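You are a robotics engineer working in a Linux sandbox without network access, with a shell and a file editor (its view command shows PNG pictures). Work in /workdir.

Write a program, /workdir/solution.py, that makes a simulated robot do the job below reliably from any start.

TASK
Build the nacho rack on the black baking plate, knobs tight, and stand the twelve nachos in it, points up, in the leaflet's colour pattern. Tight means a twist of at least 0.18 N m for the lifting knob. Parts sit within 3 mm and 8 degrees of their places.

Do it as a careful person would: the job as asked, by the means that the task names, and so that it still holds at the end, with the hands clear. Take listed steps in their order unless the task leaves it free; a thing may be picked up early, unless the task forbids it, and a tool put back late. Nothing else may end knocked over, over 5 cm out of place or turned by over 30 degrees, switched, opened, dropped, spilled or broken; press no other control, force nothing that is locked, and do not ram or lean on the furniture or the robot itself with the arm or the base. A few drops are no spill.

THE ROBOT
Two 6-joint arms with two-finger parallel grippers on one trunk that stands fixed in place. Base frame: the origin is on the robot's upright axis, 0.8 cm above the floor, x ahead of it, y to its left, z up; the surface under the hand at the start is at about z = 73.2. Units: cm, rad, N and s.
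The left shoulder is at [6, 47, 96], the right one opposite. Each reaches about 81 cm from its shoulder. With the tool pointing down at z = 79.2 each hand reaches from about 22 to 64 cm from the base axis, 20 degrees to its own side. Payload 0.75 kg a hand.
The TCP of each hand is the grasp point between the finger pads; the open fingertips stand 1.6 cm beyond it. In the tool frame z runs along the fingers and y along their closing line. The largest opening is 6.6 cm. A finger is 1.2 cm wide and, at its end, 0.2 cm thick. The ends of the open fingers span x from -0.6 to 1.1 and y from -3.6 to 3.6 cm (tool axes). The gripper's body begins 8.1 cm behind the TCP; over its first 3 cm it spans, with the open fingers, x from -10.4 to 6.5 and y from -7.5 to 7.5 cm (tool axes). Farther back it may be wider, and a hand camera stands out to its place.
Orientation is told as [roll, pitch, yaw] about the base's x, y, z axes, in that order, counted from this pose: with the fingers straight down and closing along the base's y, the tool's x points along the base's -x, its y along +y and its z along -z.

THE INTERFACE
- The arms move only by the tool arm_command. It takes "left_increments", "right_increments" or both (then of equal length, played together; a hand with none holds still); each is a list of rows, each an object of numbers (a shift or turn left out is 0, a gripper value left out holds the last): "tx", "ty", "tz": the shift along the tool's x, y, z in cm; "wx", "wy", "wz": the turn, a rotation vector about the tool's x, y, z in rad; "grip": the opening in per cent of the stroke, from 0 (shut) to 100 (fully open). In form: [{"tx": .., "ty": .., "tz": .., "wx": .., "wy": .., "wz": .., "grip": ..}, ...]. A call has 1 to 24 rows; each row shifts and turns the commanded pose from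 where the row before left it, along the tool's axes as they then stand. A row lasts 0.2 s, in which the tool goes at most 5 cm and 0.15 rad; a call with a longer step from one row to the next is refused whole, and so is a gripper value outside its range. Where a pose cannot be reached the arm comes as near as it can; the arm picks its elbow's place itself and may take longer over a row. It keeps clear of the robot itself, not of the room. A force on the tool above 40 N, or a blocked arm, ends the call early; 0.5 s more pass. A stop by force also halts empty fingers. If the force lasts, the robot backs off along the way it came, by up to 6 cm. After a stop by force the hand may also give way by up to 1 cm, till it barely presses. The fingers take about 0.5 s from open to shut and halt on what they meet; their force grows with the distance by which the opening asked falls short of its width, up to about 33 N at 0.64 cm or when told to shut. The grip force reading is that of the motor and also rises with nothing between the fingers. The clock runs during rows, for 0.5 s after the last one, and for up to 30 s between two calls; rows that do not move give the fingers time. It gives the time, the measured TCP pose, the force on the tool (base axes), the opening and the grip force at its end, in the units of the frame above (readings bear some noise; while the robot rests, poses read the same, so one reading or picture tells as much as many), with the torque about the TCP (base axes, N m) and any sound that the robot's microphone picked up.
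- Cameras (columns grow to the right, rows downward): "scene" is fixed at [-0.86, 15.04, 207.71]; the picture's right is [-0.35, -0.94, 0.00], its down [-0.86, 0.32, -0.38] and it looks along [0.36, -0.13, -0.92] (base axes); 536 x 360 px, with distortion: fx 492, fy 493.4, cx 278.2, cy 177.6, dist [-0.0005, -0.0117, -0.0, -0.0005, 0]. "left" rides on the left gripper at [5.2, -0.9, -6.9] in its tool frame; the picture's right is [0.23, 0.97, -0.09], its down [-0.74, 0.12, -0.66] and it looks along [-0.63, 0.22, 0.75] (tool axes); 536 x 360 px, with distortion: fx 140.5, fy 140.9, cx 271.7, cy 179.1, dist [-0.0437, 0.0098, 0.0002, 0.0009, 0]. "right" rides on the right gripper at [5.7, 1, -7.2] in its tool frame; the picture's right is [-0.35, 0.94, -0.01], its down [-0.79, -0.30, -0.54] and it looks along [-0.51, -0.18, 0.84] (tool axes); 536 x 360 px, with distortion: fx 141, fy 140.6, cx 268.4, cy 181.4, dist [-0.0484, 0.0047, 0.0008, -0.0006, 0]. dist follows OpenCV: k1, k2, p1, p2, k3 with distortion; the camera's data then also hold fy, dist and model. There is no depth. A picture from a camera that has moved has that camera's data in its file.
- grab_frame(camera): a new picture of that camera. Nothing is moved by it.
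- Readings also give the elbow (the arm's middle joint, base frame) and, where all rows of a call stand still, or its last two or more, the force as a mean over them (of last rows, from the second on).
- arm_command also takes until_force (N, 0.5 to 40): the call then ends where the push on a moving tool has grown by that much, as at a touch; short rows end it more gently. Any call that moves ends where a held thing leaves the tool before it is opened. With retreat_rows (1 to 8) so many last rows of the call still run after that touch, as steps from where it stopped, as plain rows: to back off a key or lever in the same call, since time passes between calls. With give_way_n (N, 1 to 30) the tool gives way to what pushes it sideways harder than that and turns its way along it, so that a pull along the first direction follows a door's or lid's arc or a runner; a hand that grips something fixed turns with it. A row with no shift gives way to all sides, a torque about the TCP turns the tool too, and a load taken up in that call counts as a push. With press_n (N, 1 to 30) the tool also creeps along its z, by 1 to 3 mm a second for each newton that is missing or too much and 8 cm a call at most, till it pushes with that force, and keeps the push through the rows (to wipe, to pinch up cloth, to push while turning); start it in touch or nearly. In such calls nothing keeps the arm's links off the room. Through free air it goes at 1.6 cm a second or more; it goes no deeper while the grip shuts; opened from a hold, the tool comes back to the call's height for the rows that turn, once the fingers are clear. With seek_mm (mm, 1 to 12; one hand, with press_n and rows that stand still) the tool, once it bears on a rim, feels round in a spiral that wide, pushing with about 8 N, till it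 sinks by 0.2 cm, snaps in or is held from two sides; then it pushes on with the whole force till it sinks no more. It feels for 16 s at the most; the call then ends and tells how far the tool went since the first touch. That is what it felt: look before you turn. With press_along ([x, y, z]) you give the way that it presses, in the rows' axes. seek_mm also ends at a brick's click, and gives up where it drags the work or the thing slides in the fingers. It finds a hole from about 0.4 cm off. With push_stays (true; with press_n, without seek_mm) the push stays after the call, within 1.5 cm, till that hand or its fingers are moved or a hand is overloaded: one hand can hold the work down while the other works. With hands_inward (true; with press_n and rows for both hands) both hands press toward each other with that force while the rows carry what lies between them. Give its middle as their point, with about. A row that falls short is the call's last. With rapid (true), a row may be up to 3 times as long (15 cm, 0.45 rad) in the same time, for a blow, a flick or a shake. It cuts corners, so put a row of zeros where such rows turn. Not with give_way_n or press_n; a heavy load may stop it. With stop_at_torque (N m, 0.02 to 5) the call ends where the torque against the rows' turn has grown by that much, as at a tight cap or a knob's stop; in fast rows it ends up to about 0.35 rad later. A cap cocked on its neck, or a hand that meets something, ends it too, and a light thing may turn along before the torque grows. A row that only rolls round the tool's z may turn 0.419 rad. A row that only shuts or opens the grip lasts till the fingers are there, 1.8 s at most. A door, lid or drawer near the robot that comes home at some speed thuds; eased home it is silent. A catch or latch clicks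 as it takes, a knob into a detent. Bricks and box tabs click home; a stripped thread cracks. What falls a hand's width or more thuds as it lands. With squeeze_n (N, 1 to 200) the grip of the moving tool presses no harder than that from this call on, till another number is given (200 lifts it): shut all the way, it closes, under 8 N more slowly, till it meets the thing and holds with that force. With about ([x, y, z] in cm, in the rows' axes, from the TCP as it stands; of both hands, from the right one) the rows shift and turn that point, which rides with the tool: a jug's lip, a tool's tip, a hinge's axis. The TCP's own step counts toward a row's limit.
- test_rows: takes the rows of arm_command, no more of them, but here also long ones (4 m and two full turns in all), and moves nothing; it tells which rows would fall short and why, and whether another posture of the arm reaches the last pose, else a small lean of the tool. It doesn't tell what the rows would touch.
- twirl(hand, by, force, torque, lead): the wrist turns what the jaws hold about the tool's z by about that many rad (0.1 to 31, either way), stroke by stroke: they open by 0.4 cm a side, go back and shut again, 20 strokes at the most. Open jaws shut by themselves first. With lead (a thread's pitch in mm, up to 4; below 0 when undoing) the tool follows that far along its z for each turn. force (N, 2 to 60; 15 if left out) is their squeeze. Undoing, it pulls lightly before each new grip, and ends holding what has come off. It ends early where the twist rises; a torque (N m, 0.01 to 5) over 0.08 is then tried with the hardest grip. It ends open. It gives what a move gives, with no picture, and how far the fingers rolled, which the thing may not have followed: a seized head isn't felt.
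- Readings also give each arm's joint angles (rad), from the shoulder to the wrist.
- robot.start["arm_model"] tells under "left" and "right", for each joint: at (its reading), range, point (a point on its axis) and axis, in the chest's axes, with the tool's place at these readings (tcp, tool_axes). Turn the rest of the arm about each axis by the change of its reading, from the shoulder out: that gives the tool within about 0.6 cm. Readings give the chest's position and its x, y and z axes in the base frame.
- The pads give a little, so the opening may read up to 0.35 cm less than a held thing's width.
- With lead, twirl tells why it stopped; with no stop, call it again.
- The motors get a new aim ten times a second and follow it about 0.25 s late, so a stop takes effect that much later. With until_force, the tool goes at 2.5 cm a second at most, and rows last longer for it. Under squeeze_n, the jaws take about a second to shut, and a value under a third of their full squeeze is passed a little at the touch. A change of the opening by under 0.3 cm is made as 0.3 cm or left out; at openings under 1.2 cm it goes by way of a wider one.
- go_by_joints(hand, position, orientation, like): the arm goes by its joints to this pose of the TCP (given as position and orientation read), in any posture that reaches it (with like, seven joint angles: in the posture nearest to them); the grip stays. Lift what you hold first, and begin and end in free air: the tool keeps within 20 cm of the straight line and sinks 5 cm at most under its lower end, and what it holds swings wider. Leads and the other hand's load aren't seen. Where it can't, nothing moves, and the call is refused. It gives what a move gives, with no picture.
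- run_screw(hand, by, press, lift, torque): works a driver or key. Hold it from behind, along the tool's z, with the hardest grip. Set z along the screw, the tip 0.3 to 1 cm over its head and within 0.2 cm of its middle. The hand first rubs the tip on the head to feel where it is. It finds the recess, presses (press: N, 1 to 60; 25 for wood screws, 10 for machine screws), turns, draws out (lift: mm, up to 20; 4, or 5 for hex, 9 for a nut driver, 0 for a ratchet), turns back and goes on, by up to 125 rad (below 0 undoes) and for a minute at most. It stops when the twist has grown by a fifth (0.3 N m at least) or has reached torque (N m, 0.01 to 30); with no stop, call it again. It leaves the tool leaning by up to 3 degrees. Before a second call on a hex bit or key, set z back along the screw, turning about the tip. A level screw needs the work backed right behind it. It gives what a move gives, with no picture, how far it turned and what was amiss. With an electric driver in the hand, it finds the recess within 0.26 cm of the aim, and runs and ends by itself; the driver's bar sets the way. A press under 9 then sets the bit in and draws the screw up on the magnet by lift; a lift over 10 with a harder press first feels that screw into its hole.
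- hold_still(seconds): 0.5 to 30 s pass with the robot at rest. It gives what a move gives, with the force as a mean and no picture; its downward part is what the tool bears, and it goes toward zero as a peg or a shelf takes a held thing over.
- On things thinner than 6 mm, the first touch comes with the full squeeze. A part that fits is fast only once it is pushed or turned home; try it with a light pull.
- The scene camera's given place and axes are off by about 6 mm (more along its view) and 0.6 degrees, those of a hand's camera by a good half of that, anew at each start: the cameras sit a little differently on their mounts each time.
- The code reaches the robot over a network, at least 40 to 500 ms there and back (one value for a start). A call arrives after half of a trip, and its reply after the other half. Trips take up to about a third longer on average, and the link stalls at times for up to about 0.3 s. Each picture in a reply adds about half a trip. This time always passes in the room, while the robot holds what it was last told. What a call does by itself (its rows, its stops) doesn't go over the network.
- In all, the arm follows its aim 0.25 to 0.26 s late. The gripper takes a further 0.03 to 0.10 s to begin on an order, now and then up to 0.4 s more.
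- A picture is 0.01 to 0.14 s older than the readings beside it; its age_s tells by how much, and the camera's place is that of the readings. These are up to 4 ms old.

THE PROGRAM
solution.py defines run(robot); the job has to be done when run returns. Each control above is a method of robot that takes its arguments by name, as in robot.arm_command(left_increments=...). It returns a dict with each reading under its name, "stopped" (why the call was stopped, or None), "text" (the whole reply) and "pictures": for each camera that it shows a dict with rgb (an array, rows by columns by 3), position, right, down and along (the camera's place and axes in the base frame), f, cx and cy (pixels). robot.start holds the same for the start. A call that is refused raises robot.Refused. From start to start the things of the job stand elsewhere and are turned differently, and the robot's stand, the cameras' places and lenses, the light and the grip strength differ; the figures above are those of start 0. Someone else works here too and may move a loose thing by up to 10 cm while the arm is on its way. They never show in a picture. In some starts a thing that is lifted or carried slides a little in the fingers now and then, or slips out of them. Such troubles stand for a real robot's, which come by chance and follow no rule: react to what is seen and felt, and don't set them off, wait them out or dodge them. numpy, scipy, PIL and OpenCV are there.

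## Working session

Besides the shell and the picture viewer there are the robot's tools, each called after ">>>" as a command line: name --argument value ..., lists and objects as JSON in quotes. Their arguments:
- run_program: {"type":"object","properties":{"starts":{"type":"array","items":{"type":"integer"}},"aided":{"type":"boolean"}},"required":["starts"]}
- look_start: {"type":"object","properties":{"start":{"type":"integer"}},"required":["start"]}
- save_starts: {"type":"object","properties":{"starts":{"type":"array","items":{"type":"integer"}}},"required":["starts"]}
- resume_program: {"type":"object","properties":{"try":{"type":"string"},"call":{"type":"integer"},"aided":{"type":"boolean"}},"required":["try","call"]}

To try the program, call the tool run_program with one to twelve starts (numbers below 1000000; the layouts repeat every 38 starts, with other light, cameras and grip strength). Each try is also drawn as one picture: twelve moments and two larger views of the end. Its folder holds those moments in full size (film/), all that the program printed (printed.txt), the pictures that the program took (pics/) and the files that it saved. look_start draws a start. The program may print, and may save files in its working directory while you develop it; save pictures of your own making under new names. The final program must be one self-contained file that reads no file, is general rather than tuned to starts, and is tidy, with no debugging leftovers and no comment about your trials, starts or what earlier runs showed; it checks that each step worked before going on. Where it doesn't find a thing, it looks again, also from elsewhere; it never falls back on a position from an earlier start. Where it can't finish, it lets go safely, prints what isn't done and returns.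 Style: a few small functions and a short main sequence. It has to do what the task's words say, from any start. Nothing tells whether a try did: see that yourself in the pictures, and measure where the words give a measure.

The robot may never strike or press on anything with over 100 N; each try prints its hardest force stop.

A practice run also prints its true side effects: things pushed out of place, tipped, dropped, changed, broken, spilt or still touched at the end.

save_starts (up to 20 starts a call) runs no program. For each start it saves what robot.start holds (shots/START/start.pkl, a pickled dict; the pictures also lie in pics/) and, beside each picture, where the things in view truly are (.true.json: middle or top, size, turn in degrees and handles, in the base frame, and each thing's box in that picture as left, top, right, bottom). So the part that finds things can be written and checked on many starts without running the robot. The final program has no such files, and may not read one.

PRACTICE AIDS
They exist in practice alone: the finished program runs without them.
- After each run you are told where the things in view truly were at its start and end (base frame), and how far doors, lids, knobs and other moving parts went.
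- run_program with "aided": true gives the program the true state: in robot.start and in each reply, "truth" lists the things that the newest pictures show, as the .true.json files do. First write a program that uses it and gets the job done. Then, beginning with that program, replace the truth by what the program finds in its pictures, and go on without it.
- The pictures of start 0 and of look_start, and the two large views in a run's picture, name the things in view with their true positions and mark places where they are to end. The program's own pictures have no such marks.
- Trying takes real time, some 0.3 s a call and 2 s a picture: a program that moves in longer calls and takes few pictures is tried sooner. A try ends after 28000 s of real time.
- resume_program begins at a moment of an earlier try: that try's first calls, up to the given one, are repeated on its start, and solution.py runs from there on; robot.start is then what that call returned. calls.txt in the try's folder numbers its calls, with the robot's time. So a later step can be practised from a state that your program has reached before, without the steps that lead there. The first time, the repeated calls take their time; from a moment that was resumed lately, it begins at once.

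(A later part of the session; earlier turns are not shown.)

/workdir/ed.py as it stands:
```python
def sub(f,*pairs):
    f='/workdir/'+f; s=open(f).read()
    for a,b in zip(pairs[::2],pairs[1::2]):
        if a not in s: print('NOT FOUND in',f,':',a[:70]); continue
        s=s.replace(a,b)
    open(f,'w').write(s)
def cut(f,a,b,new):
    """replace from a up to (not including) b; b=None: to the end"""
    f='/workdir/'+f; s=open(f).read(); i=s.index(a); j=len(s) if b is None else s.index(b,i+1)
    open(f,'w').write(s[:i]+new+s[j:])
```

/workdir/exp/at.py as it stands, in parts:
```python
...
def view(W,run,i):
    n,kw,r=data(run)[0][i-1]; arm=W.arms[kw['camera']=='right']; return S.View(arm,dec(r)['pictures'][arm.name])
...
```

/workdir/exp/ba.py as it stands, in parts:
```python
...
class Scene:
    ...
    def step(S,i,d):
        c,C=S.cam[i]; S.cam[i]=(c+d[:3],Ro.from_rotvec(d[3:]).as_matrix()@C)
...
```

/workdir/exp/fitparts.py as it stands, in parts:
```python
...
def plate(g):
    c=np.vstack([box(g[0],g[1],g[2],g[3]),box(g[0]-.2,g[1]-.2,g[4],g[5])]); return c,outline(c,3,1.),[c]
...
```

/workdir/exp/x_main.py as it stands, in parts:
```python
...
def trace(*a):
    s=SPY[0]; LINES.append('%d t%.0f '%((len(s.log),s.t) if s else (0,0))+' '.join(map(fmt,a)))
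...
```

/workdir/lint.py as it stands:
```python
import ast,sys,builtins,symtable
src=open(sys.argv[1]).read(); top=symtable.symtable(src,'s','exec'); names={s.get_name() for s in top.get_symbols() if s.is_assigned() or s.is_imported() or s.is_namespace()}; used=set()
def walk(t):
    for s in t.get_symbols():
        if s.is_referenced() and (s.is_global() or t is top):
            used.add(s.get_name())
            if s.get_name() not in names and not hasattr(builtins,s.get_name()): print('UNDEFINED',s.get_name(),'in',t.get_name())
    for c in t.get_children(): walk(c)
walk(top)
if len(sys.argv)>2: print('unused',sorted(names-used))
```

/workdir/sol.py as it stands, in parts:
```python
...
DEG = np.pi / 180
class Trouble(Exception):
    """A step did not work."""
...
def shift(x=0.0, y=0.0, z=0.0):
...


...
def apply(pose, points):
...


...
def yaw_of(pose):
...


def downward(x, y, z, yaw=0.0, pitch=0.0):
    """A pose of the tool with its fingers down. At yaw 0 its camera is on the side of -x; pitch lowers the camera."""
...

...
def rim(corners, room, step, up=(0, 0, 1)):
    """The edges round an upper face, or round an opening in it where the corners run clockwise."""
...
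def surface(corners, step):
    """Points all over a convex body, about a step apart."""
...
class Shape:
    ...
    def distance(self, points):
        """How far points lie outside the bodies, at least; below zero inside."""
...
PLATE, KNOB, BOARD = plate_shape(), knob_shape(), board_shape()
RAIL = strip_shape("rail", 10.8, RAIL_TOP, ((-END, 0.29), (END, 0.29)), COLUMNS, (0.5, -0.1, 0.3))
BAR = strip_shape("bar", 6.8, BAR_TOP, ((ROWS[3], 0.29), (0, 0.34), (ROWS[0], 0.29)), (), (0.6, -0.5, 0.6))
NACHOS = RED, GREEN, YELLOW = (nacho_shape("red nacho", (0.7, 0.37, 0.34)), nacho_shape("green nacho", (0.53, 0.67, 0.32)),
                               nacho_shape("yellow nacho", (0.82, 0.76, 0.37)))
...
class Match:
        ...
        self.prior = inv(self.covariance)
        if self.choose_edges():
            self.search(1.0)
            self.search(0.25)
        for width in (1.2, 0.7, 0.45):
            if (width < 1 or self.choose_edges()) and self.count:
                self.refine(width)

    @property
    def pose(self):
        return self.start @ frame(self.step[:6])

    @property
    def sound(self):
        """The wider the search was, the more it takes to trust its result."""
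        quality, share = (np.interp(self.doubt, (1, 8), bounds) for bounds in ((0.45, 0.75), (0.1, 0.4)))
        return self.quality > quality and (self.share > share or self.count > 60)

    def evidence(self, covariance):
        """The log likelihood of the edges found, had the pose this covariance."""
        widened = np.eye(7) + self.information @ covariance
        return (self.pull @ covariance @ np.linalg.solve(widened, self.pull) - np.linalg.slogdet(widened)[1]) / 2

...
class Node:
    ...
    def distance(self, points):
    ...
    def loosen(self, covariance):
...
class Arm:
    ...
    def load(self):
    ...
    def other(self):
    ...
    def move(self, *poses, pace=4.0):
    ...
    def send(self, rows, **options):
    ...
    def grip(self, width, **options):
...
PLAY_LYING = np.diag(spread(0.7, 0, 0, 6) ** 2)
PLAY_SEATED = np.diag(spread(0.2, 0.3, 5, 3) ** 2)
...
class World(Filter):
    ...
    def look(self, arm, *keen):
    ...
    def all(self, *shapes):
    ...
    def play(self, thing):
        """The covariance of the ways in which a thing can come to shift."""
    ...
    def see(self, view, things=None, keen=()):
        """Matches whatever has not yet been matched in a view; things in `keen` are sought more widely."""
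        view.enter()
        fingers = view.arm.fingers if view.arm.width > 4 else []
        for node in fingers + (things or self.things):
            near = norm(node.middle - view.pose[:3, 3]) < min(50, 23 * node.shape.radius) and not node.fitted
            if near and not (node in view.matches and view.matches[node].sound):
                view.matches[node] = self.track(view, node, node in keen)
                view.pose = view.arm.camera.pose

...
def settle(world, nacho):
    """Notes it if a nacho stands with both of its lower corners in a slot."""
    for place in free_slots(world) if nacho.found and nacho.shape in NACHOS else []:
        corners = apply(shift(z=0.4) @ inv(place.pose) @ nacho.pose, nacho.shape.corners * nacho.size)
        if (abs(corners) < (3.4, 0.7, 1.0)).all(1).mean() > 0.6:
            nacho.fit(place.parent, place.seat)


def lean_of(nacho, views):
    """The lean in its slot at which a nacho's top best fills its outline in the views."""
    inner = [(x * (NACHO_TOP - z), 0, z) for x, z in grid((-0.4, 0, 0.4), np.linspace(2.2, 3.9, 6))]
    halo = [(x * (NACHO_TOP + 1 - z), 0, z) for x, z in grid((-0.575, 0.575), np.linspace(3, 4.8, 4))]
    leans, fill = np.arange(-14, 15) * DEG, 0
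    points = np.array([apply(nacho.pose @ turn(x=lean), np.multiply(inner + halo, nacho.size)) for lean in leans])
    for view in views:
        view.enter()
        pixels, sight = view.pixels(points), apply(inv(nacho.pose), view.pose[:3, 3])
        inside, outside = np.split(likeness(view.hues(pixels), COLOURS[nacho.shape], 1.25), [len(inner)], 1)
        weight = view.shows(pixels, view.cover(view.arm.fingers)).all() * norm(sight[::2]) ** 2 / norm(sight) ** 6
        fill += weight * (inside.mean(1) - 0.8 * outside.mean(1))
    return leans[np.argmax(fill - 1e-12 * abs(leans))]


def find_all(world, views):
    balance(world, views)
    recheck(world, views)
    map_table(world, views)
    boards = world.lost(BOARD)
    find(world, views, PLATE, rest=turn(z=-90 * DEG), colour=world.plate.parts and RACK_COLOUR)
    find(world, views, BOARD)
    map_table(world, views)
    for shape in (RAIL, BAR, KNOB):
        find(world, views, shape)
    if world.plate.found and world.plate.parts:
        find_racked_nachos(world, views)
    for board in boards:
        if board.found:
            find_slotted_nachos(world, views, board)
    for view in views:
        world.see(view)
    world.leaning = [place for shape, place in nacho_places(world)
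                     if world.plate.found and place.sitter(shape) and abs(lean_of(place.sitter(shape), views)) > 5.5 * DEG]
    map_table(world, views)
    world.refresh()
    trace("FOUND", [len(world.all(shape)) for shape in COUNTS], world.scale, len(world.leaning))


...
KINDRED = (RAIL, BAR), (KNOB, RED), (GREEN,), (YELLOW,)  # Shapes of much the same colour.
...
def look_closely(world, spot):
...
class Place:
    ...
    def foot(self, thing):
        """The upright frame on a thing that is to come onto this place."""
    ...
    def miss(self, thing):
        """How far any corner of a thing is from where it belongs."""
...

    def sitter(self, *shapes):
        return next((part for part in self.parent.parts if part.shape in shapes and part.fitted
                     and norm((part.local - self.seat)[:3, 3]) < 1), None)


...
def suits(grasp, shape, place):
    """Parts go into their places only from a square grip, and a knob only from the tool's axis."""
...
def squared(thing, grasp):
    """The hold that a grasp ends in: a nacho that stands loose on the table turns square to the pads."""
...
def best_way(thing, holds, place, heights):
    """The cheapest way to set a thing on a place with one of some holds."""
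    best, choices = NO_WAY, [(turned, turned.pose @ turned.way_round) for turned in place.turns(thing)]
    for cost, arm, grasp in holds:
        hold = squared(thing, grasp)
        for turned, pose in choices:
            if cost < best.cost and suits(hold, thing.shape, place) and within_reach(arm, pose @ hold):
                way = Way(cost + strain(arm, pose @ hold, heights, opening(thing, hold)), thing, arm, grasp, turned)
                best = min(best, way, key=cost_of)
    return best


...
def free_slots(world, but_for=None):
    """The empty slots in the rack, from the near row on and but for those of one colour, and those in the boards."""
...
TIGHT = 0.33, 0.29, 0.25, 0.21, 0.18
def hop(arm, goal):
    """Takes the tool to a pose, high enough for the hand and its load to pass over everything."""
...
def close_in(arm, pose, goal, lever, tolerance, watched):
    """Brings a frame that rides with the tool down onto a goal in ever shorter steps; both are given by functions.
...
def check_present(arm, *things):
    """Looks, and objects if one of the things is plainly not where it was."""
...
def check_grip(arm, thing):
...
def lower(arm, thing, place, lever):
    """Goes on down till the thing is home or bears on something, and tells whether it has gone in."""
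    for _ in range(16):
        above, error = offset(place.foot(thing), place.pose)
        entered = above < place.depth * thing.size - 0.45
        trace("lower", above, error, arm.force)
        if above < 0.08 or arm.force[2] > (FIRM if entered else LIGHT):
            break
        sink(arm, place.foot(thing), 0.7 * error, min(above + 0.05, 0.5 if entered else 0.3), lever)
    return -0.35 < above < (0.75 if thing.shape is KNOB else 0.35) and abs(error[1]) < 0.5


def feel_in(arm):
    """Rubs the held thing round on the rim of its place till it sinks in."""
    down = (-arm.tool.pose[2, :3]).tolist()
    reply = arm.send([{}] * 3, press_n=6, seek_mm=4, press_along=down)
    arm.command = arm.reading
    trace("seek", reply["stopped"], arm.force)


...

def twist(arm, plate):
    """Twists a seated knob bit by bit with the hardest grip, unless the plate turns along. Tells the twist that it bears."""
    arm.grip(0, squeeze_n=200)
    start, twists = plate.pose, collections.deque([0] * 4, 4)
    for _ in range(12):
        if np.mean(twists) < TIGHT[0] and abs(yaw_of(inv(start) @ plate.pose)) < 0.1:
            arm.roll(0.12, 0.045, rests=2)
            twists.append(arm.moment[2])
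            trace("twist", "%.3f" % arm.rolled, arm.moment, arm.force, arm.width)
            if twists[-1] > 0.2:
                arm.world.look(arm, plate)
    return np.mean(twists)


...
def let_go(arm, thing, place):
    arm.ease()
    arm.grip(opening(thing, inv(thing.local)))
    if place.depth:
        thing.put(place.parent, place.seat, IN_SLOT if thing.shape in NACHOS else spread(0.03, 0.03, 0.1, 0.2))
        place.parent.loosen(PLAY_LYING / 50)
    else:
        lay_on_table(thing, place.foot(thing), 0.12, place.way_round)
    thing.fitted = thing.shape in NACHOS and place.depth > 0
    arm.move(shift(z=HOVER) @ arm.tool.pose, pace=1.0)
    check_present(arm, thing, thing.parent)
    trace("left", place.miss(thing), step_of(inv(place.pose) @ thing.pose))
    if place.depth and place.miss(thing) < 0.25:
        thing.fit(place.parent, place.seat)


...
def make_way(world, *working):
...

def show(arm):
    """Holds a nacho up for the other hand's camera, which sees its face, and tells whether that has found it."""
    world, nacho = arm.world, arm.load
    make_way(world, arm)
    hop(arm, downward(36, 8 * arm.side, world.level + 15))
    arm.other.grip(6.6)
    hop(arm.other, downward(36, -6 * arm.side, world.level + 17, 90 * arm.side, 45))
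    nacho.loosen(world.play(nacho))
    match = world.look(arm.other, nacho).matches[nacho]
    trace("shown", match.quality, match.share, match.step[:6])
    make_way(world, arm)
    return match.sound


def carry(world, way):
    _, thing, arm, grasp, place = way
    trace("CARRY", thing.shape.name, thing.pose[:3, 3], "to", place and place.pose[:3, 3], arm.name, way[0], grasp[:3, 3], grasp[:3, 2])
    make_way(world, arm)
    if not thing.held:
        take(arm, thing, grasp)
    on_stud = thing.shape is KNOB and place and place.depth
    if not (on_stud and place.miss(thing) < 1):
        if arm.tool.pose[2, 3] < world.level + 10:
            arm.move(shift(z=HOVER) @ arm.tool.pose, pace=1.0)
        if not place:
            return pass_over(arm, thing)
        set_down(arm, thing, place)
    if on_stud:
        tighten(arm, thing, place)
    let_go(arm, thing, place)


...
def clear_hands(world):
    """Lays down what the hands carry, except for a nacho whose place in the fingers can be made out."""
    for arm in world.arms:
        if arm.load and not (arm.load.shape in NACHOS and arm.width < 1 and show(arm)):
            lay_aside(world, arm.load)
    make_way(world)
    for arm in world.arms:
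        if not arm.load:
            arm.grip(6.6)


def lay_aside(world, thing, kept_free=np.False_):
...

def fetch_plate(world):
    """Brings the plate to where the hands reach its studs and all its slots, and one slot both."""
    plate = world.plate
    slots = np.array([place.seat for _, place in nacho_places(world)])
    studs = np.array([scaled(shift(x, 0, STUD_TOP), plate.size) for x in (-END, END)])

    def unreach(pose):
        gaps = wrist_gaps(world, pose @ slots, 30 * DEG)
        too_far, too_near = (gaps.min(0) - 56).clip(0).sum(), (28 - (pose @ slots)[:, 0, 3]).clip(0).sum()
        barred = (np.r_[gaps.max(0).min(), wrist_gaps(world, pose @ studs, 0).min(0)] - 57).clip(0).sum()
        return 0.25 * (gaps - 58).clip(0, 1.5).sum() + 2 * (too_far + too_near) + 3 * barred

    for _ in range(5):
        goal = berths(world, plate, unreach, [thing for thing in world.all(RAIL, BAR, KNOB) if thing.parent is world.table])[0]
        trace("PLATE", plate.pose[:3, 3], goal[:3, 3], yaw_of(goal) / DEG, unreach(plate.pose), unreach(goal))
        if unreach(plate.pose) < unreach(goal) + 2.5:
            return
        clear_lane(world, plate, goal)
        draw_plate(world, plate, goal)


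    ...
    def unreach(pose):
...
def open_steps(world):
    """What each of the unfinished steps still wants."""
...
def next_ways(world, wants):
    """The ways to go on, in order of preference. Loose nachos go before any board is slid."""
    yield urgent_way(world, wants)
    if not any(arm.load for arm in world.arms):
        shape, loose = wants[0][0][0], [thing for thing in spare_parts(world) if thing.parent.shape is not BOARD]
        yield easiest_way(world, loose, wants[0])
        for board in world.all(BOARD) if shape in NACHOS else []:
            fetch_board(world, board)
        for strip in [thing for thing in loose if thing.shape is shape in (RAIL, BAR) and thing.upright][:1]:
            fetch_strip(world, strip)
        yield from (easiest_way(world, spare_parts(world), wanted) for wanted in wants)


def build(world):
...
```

```bash
cd /workdir && python - <<'E'
from ed import *
f='src/j_skills.py'
sub(f,'''    """Goes on down till the thing is home or bears on something, and tells whether it has gone in."""''','''    """Goes on down till the thing is home or bears on something, and tells how far above its seat it is."""''',
'''    return -0.35 < above < (0.75 if thing.shape is KNOB else 0.35) and abs(error[1]) < 0.5
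''','''    return above if abs(error[1]) < 0.5 else np.inf
''')
cut(f,'def feel_in(arm):','def twist(','''def insert(arm, thing, place, lever):
    """Lowers the held thing into its place, feeling round for the way in where it bears on a rim. Tells whether it went in."""
    home, inside = (0.7, 0.92) if thing.shape is KNOB else (0.22, 0.58)
    before, above = np.inf, lower(arm, thing, place, lever)
    for enough in (home, inside):
        if enough < above < before - 0.3:
            reply = arm.send([{}] * 3, press_n=6, seek_mm=4, press_along=(-arm.tool.pose[2, :3]).tolist())
            trace("seek", reply["stopped"], arm.force)
            arm.command = arm.reading
            place.parent.loosen(PLAY_LYING / 10)
            check_present(arm, thing, place.parent)
            before, above = above, lower(arm, thing, place, lever)
    return above < inside


def set_down(arm, thing, place):
    """Lowers the held thing onto a place, and lifts it for a new try where it does not go in."""
    lever = 0.5 if thing.shape is KNOB else max(2, thing.shape.radius - 1)
    watched = [thing, place.parent] if place.depth else []
    entry = shift(z=place.depth * thing.size + 0.2)

    def over(*heights):
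        return [place.pose @ entry @ shift(z=height) @ place.way_round @ inv(thing.local) for height in heights]

    hop(arm, *over(2))
    for _ in range(4):
        check_grip(arm, thing)
        _, off = close_in(arm, lambda: place.foot(thing), lambda: place.pose @ entry, lever, 0.08 if place.depth else 1, watched)
        if not place.depth:
            lower(arm, thing, place, lever)
            return
        if not suits(inv(thing.local), thing.shape, place):
            raise Trouble(f"the {thing.shape.name} has shifted in the hand")
        if off < 0.2 and insert(arm, thing, place, lever):
            return
        arm.move(*over(3, 1.6), pace=1.0)
        if off < 0.2 and thing.shape in NACHOS:
            show(arm)
            hop(arm, *over(2))
    raise Trouble(f"the {thing.shape.name} does not go into its place")


''')
sub(f,'''    """Twists a seated knob bit by bit with the hardest grip, unless the plate turns along. Tells the twist that it bears."""
    arm.grip(0, squeeze_n=200)
    start, twists = plate.pose, collections.deque([0] * 4, 4)
    for _ in range(12):
        if np.mean(twists) < TIGHT[0] and abs(yaw_of(inv(start) @ plate.pose)) < 0.1:
''','''    """Twists a seated knob bit by bit, till the plate turns along or the pads lose it. Tells the twist that it bears."""
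    arm.grip(0, squeeze_n=200)
    start, width, twists = plate.pose, arm.width, collections.deque([0] * 4, 4)
    for _ in range(12):
        if np.mean(twists) < TIGHT[0] and abs(yaw_of(inv(start) @ plate.pose)) < 0.1 and arm.width > width - 0.05:
''','place.miss(thing) < 0.25','place.miss(thing) < 0.5')
cut(f,'def show(arm):','def carry(','''def show(arm):
    """Holds a nacho up for the other hand's camera, which sees its face and so how it sits in the fingers."""
    world, nacho = arm.world, arm.load
    make_way(world, arm)
    hop(arm, downward(36, 8 * arm.side, world.level + 15))
    arm.other.grip(6.6)
    hop(arm.other, downward(36, -6 * arm.side, world.level + 17, 90 * arm.side, 45))
    nacho.loosen(world.play(nacho))
    match = world.look(arm.other, nacho).matches[nacho]
    trace("shown", match.quality, match.share, match.step[:6])
    make_way(world, arm)
    if not match.sound:
        lay_aside(world, nacho)
        raise Trouble(f"the {nacho.shape.name} cannot be made out in the hand")


''')
sub(f,'''    """Lays down what the hands carry, except for a nacho whose place in the fingers can be made out."""
    for arm in world.arms:
        if arm.load and not (arm.load.shape in NACHOS and arm.width < 1 and show(arm)):
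''','''    """Lays down what the hands carry, except for a nacho that is held by its faces."""
    for arm in world.arms:
        if arm.load and not arm.load.pinched:
''')
sub('src/d_world.py','''    @property
    def upright(self):''','''    @property
    def pinched(self):
        """Whether this is a nacho held by its faces, which the hand's own camera sees edge on."""
        return self.held and self.shape in NACHOS and abs(self.local[1, 1]) > 0.5

    @property
    def upright(self):''')
sub('src/f_scene.py','''            if near and not (node in view.matches and view.matches[node].sound):''','''            edge_on = node is view.arm.load and node.pinched
            if near and not edge_on and not (node in view.matches and view.matches[node].sound):''')
sub('src/i_plan.py','''    def sitter(self, *shapes):''','''    def blocked(self, thing):
        """Whether another loose part takes up the room that a thing needs here."""
        room = apply(self.pose @ self.way_round, thing.shape.surface[::3] * thing.size)
        return any(other.distance(room).min() < 0.15 for other in thing.world.all(RAIL, BAR, KNOB, *NACHOS)
                   if not (other is thing or other.fitted))

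    def sitter(self, *shapes):''',
'''    for cost, arm, grasp in holds:
        hold = squared(thing, grasp)
        for turned, pose in choices:''','''    for cost, arm, grasp in [] if place.blocked(thing) else holds:
        hold = squared(thing, grasp)
        for turned, pose in choices:''')
sub('src/h_survey.py','''    """Notes it if a nacho stands with both of its lower corners in a slot."""
    for place in free_slots(world) if nacho.found and nacho.shape in NACHOS else []:
        corners = apply(shift(z=0.4) @ inv(place.pose) @ nacho.pose, nacho.shape.corners * nacho.size)
        if (abs(corners) < (3.4, 0.7, 1.0)).all(1).mean() > 0.6:
''','''    """Notes it if a nacho stands level, with both of its lower corners in a slot."""
    for place in free_slots(world) if nacho.found and nacho.shape in NACHOS else []:
        corners = apply(shift(z=0.4) @ inv(place.pose) @ nacho.pose, nacho.shape.corners * nacho.size)
        slope = min(abs(nacho.pose[2] @ alike[:, 0]) for alike in nacho.shape.alike)
        if (abs(corners) < (3.4, 0.7, 1.0)).all(1).mean() > 0.6 and slope < 7 * DEG:
''','''def lean_of(nacho, views):''','''def inspect_rack(world):
    """Looks closely at the nachos that do not seem to sit right in the rack."""
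    for nacho in world.all(*NACHOS):
        if nacho.parent is world.plate and not nacho.fitted:
            nacho.loosen(PLAY_SEATED)
            look_closely(world, nacho.middle)
            trace("INSPECT", nacho.local[:3, 3], nacho.local[2, :3])
            settle(world, nacho)


def lean_of(nacho, views):''','''            find_all(world, views)
            for shapes in KINDRED:''','''            find_all(world, views)
            inspect_rack(world)
            for shapes in KINDRED:''')
sub('src/m_task.py','''    fetch_plate(world)
    for _ in range(60):
        wants = open_steps(world)
        if not wants:
            return
''','''    if not any(arm.load for arm in world.arms):
        fetch_plate(world)
    for _ in range(60):
        wants = open_steps(world)
        if not wants:
            return
        for arm in world.arms:
            if arm.load and arm.load.pinched:
                show(arm)
''')
sub('src/k_slide.py','unreach(goal) + 2.5:','unreach(goal) + (5 if plate.parts else 2.5):')
E
OUT=sol.py ./build.sh; cat exp/x_drop.py; cat exp/mock.py
```

```text
def drop(W,thing,xy,height,lean=0,pitch=0):
    holds=holds_of(W,thing)
    if not holds: return
    _,arm,g=holds[0]; make_way(W,arm); take(arm,thing,g); arm.move(shift(z=5)@arm.tool.pose,pace=1.5)
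    if xy is None: xy=next(s.pose[:2,3] for s in free_spots(W,thing) if all(norm(s.pose[:2,3]-u)>14 for u in USED))
    USED.append(xy); H=relief(W); P=[shift(*xy,W.level+height)@scaled(arm.tool.pose,0)@turn(x=s*lean*DEG)@turn(y=s*pitch*DEG) for s in(1,-1)]
    p=min(P,key=lambda p:min(strain(arm,p,H,6.6),50)+norm(arm.wrist(p))/10)
    hop(arm,arm.reachable(p)); arm.grip(6.6); thing.lose(); trace('DROP',thing.shape.name,p[:3,3]); arm.move(shift(z=5)@arm.tool.pose)
USED=[]
def nearest(W,shape): return min(W.all(shape),key=lambda t:min(norm(t.middle-(32,25*s,75)) for s in(1,-1)))
def job(robot):
    W=World(robot); back_off(W); clear_hands(W); survey(W)
    def go(*a,**k):
        if not attempt(W,lambda W:drop(W,*a,**k)): attempt(W,back_off)
    go(nearest(W,GREEN),None,12,lean=15)
    y=nearest(W,YELLOW); go(y,y.parent.pose[:2,3] if y.parent.shape else None,12,lean=10)
    go(nearest(W,RED),W.plate.pose[:2,3]-(3,0),11,lean=10)
    go(nearest(W,KNOB),None,7,pitch=45)
    go(nearest(W,RAIL),None,8,lean=50)
    attempt(W,back_off,clear_hands,survey)
    for thing in W.things:
        if thing.shape in NACHOS and thing.parent is W.table:
            def fix(W):
                for _ in range(3):
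                    if not thing.fitted:
                        way=way_to(W,thing,free_slots(W),True)
                        if way is NO_WAY: raise Trouble('no way '+thing.shape.name)
                        carry(W,way)
            if not attempt(W,fix): attempt(W,back_off,empty_hands,clear_hands)
        elif not thing.upright:
            def fix(W):
                for _ in range(3):
                    if not thing.upright or thing.held:
                        way=way_aside(W,thing) if thing.held else way_to(W,thing,list(itertools.islice(free_spots(W,thing),4)),True)
                        if way is NO_WAY: raise Trouble('no way '+thing.shape.name)
                        carry(W,way)
            if not attempt(W,fix): attempt(W,back_off,empty_hands,clear_hands)
# ideal kinematic robot (with backlash) for exercising the motion code offline; pictures are blank
import sys; sys.path[:0]=['/workdir/exp']; ARGS=sys.argv[1:]; sys.argv=sys.argv[:1]
exec(open('/workdir/exp/dry.py').read().split('OUT=[]')[0])
from scipy.spatial.transform import Rotation as Ro
from scipy.spatial import cKDTree
class Mock:
    class Refused(Exception): pass
    def __init__(s,W):
        s.W=W; s.start=W.robot.start; s.cmd={a:a.reading for a in W.arms}; s.q={a:a.angles(a.reading) for a in W.arms}; s.w={a:6.6 for a in W.arms}; s.t=0; s.notes=set()
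    def grab_frame(s,camera):
        a=s.W.arms[camera=='right']; P=a.pose_of(s.q[a])@a.mount; p=s.start['pictures'][camera]; s.t+=.5
        return dict(pictures={camera:dict(p,rgb=p['rgb']*0,position=P[:3,3],right=P[:3,0],down=P[:3,1],along=P[:3,2])})
    def note(s,*a):
        k=(a[0],sys._getframe(5).f_code.co_name,sys._getframe(6).f_code.co_name)
        if k not in s.notes: s.notes.add(k); print('   NOTE',k[1:],*a)
    def arm_command(s,**kw):
        r=dict(stopped=None); n=max(len(kw.get(a.name+'_increments',[])) for a in s.W.arms); s.t+=.9+.2*n; assert 0<n<=24
        for k in range(2 if 'stop_at_torque' in kw else n):
            for a in s.W.arms:
                for row in kw.get(a.name+'_increments',[])[k:k+1]:
                    st=np.array([row.get(x,0) for x in('tx','ty','tz','wx','wy','wz')],float)
                    if np.linalg.norm(st[:3])>5 or np.linalg.norm(st[3:])>(.419 if 'wx' not in row else .15): raise s.Refused('long row %s'%st)
                    s.cmd[a]=s.cmd[a]@S.frame(st); q=a.angles(s.cmd[a])
                    if abs(q-s.q[a]).max()>.6 or abs(q[3::2]).max()>3.05 or q[4]>2.19 or q[4]<.15: s.note('joint',a.name,s.q[a],q)
                    q=q+S.SAG; s.q[a]=np.clip(s.q[a],q-S.BACKLASH,q+S.BACKLASH)
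                    if 'grip' in row:
                        line=S.apply(a.tool.pose,S.grid((0,.15,.3,.7),np.arange(-3.3,3.3,.03),(.3,.9,1.05,1.2,1.35,1.5)))
                        w=[np.ptp((S.apply(np.linalg.inv(a.tool.pose),line[m]))[:,1]) for t in s.W.things for m in [t.distance(line)<0] if m.any()]
                        s.w[a]=max([row['grip']*.066]+[min(x,1.8 if 1.9<x<2.2 else 9) for x in w])
            P=[a.pose_of(s.q[a]) for a in s.W.arms]
            if np.linalg.norm((P[0]-P[1])[:3,3])<30:
                H=[S.apply(p,S.hand_points(round(s.w[a],1))) for p,a in zip(P,s.W.arms)]; d=cKDTree(H[0]).query(H[1],distance_upper_bound=1)[0].min()
                if d<.4: s.note('hands',d,P[0][:3,3],P[1][:3,3])
        for a in s.W.arms:
            P=a.pose_of(s.q[a]); h=a.name
            r.update({h+'_position':P[:3,3],h+'_orientation':Ro.from_matrix(P[:3,:3]*(-1,1,-1)).as_euler('xyz'),h+'_ft_force':[0,0,0],h+'_moment':[0,0,.4],h+'_width':s.w[a],h+'_gripper_force':0})
        if 'stop_at_torque' in kw: r['stopped']='torque'
        return r
def mock(n):
    W=load(n); W.robot=Mock(W); return W
S.check_present=lambda *a:None
if __name__=='__main__':
    for n in map(int,ARGS):
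        W=mock(n); t0=time.time(); ok=S.attempt(W,S.back_off,S.clear_hands,S.build,S.tidy,S.back_off,S.clear_hands); print(n,ok,'sim %.0f cpu %.0f'%(W.robot.t,time.time()-t0),flush=True)
```

```bash
cd /workdir && cat build.sh && wc -l src/*.py && ls runs | tail -15
```

```text
#!/bin/bash
# usage: build.sh [extra file appended after the sources] ; OUT=file to write elsewhere
cd /workdir; cat src/[a-z]_*.py $@ > ${OUT:-solution.py}
python lint.py ${OUT:-solution.py} | grep -v "UNDEFINED trace"; true
    92 src/a_geometry.py
   175 src/b_shapes.py
   206 src/c_vision.py
   123 src/d_world.py
   174 src/e_arm.py
   118 src/f_scene.py
   132 src/g_find.py
   257 src/h_survey.py
   262 src/i_plan.py
   315 src/j_skills.py
   185 src/k_slide.py
   141 src/m_task.py
  2180 total
034_start48
035_start23
035_start48
036_start1
036_start12
036_start13
036_start15
036_start16
036_start18
036_start19
036_start20
036_start22
036_start25
036_start26
036_start4
```

```bash
cd /workdir && cat exp/x_main.py && cat exp/mock.py | head -120
```

```text
import pickle, time, traceback, zlib, sys
np.set_printoptions(precision=2,suppress=True,linewidth=200)
CAP=2600
class Cap(Exception): pass
def export(W):
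    N=W.nodes
    return dict(scale=W.scale,cov=np.float64(W.covariance),maps=(getattr(W,'surface',None),W.hills),arms=[{k:getattr(a,k) for k in('mount','gain','command','reading','width')} for a in W.arms],homes={N.index(b):h for b,h in getattr(W,'homes',{}).items()},
      nodes=[(n.shape and n.shape.name,N.index(n.parent) if n.parent else None,n.local,n.span,n.fitted) for n in N])
STATES={}; _shoot=World.shoot
def shoot(W,arm):
    if isinstance(W.robot,Spy): STATES[len(W.robot.log)+1]=(sys._getframe(1+(sys._getframe(2).f_code.co_name=='look_closely')).f_code.co_name,zlib.compress(pickle.dumps(export(W)),1))
    return _shoot(W,arm)
World.shoot=shoot
class Spy:
    def __init__(s,r): s.r=r; s.start=r.start; s.Refused=r.Refused; s.log=[]; s.t=0; s.calls=0
    def __getattr__(s,name):
        def f(**kw):
            if s.t>CAP: raise Cap
            out=getattr(s.r,name)(**kw); s.t=out.get('time_s',s.t); rec=dict(out)
            if rec.get('pictures'): rec['pictures']={k:dict(p,rgb=cv2.imencode('.png',p['rgb'])[1]) for k,p in rec['pictures'].items()}
            s.log.append((name,kw,rec))
            odd=[l for l in out.get('text','').split('\n') if 'sound' in l.lower() or 'out of reach' in l]
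            if out.get('stopped') or odd: trace('!!',out.get('stopped'),odd)
            return out
        return f
LINES=[]; SPY=[None]
def fmt(a):
    if isinstance(a,(float,np.floating)): return '%.2f'%a
    if isinstance(a,(tuple,list)): return '('+' '.join(map(fmt,a))+')'
    if isinstance(a,np.ndarray) and a.shape==(6,): a=a*[1,1,1,1/DEG,1/DEG,1/DEG]
    if isinstance(a,np.ndarray): return '['+' '.join('%.2f'%x for x in a.ravel())+']'
    return str(a)
def trace(*a):
    s=SPY[0]; LINES.append('%d t%.0f '%((len(s.log),s.t) if s else (0,0))+' '.join(map(fmt,a)))
job=run
def run(robot):
    robot=SPY[0]=Spy(robot); t0=time.process_time()
    try: job(robot)
    except Exception as e: trace(traceback.format_exc()); print('EXC',repr(e)[:200])
    finally:
        print('calls',len(robot.log),'t %.0f cpu %.0f'%(robot.t,time.process_time()-t0))
        open('trace.txt','w').write('\n'.join(LINES)+'\n'); pickle.dump(dict(start=dict(robot.start),log=robot.log),open('log.pkl','wb')); pickle.dump(STATES,open('states.pkl','wb'))
# ideal kinematic robot (with backlash) for exercising the motion code offline; pictures are blank
import sys; sys.path[:0]=['/workdir/exp']; ARGS=sys.argv[1:]; sys.argv=sys.argv[:1]
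exec(open('/workdir/exp/dry.py').read().split('OUT=[]')[0])
from scipy.spatial.transform import Rotation as Ro
from scipy.spatial import cKDTree
class Mock:
    class Refused(Exception): pass
    def __init__(s,W):
        s.W=W; s.start=W.robot.start; s.cmd={a:a.reading for a in W.arms}; s.q={a:a.angles(a.reading) for a in W.arms}; s.w={a:6.6 for a in W.arms}; s.t=0; s.notes=set()
    def grab_frame(s,camera):
        a=s.W.arms[camera=='right']; P=a.pose_of(s.q[a])@a.mount; p=s.start['pictures'][camera]; s.t+=.5
        return dict(pictures={camera:dict(p,rgb=p['rgb']*0,position=P[:3,3],right=P[:3,0],down=P[:3,1],along=P[:3,2])})
    def note(s,*a):
        k=(a[0],sys._getframe(5).f_code.co_name,sys._getframe(6).f_code.co_name)
        if k not in s.notes: s.notes.add(k); print('   NOTE',k[1:],*a)
    def arm_command(s,**kw):
        r=dict(stopped=None); n=max(len(kw.get(a.name+'_increments',[])) for a in s.W.arms); s.t+=.9+.2*n; assert 0<n<=24
        for k in range(2 if 'stop_at_torque' in kw else n):
            for a in s.W.arms:
                for row in kw.get(a.name+'_increments',[])[k:k+1]:
                    st=np.array([row.get(x,0) for x in('tx','ty','tz','wx','wy','wz')],float)
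                    if np.linalg.norm(st[:3])>5 or np.linalg.norm(st[3:])>(.419 if 'wx' not in row else .15): raise s.Refused('long row %s'%st)
                    s.cmd[a]=s.cmd[a]@S.frame(st); q=a.angles(s.cmd[a])
                    if abs(q-s.q[a]).max()>.6 or abs(q[3::2]).max()>3.05 or q[4]>2.19 or q[4]<.15: s.note('joint',a.name,s.q[a],q)
                    q=q+S.SAG; s.q[a]=np.clip(s.q[a],q-S.BACKLASH,q+S.BACKLASH)
                    if 'grip' in row:
                        line=S.apply(a.tool.pose,S.grid((0,.15,.3,.7),np.arange(-3.3,3.3,.03),(.3,.9,1.05,1.2,1.35,1.5)))
                        w=[np.ptp((S.apply(np.linalg.inv(a.tool.pose),line[m]))[:,1]) for t in s.W.things for m in [t.distance(line)<0] if m.any()]
                        s.w[a]=max([row['grip']*.066]+[min(x,1.8 if 1.9<x<2.2 else 9) for x in w])
            P=[a.pose_of(s.q[a]) for a in s.W.arms]
            if np.linalg.norm((P[0]-P[1])[:3,3])<30:
                H=[S.apply(p,S.hand_points(round(s.w[a],1))) for p,a in zip(P,s.W.arms)]; d=cKDTree(H[0]).query(H[1],distance_upper_bound=1)[0].min()
                if d<.4: s.note('hands',d,P[0][:3,3],P[1][:3,3])
        for a in s.W.arms:
            P=a.pose_of(s.q[a]); h=a.name
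            r.update({h+'_position':P[:3,3],h+'_orientation':Ro.from_matrix(P[:3,:3]*(-1,1,-1)).as_euler('xyz'),h+'_ft_force':[0,0,0],h+'_moment':[0,0,.4],h+'_width':s.w[a],h+'_gripper_force':0})
        if 'stop_at_torque' in kw: r['stopped']='torque'
        return r
def mock(n):
    W=load(n); W.robot=Mock(W); return W
S.check_present=lambda *a:None
if __name__=='__main__':
    for n in map(int,ARGS):
        W=mock(n); t0=time.time(); ok=S.attempt(W,S.back_off,S.clear_hands,S.build,S.tidy,S.back_off,S.clear_hands); print(n,ok,'sim %.0f cpu %.0f'%(W.robot.t,time.time()-t0),flush=True)
```

```bash
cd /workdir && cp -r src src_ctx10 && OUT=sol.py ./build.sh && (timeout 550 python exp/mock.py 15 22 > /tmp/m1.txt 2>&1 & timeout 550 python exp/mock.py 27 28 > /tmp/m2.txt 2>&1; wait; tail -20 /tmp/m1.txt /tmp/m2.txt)
```

```text
tail: option used in invalid context -- 2
```

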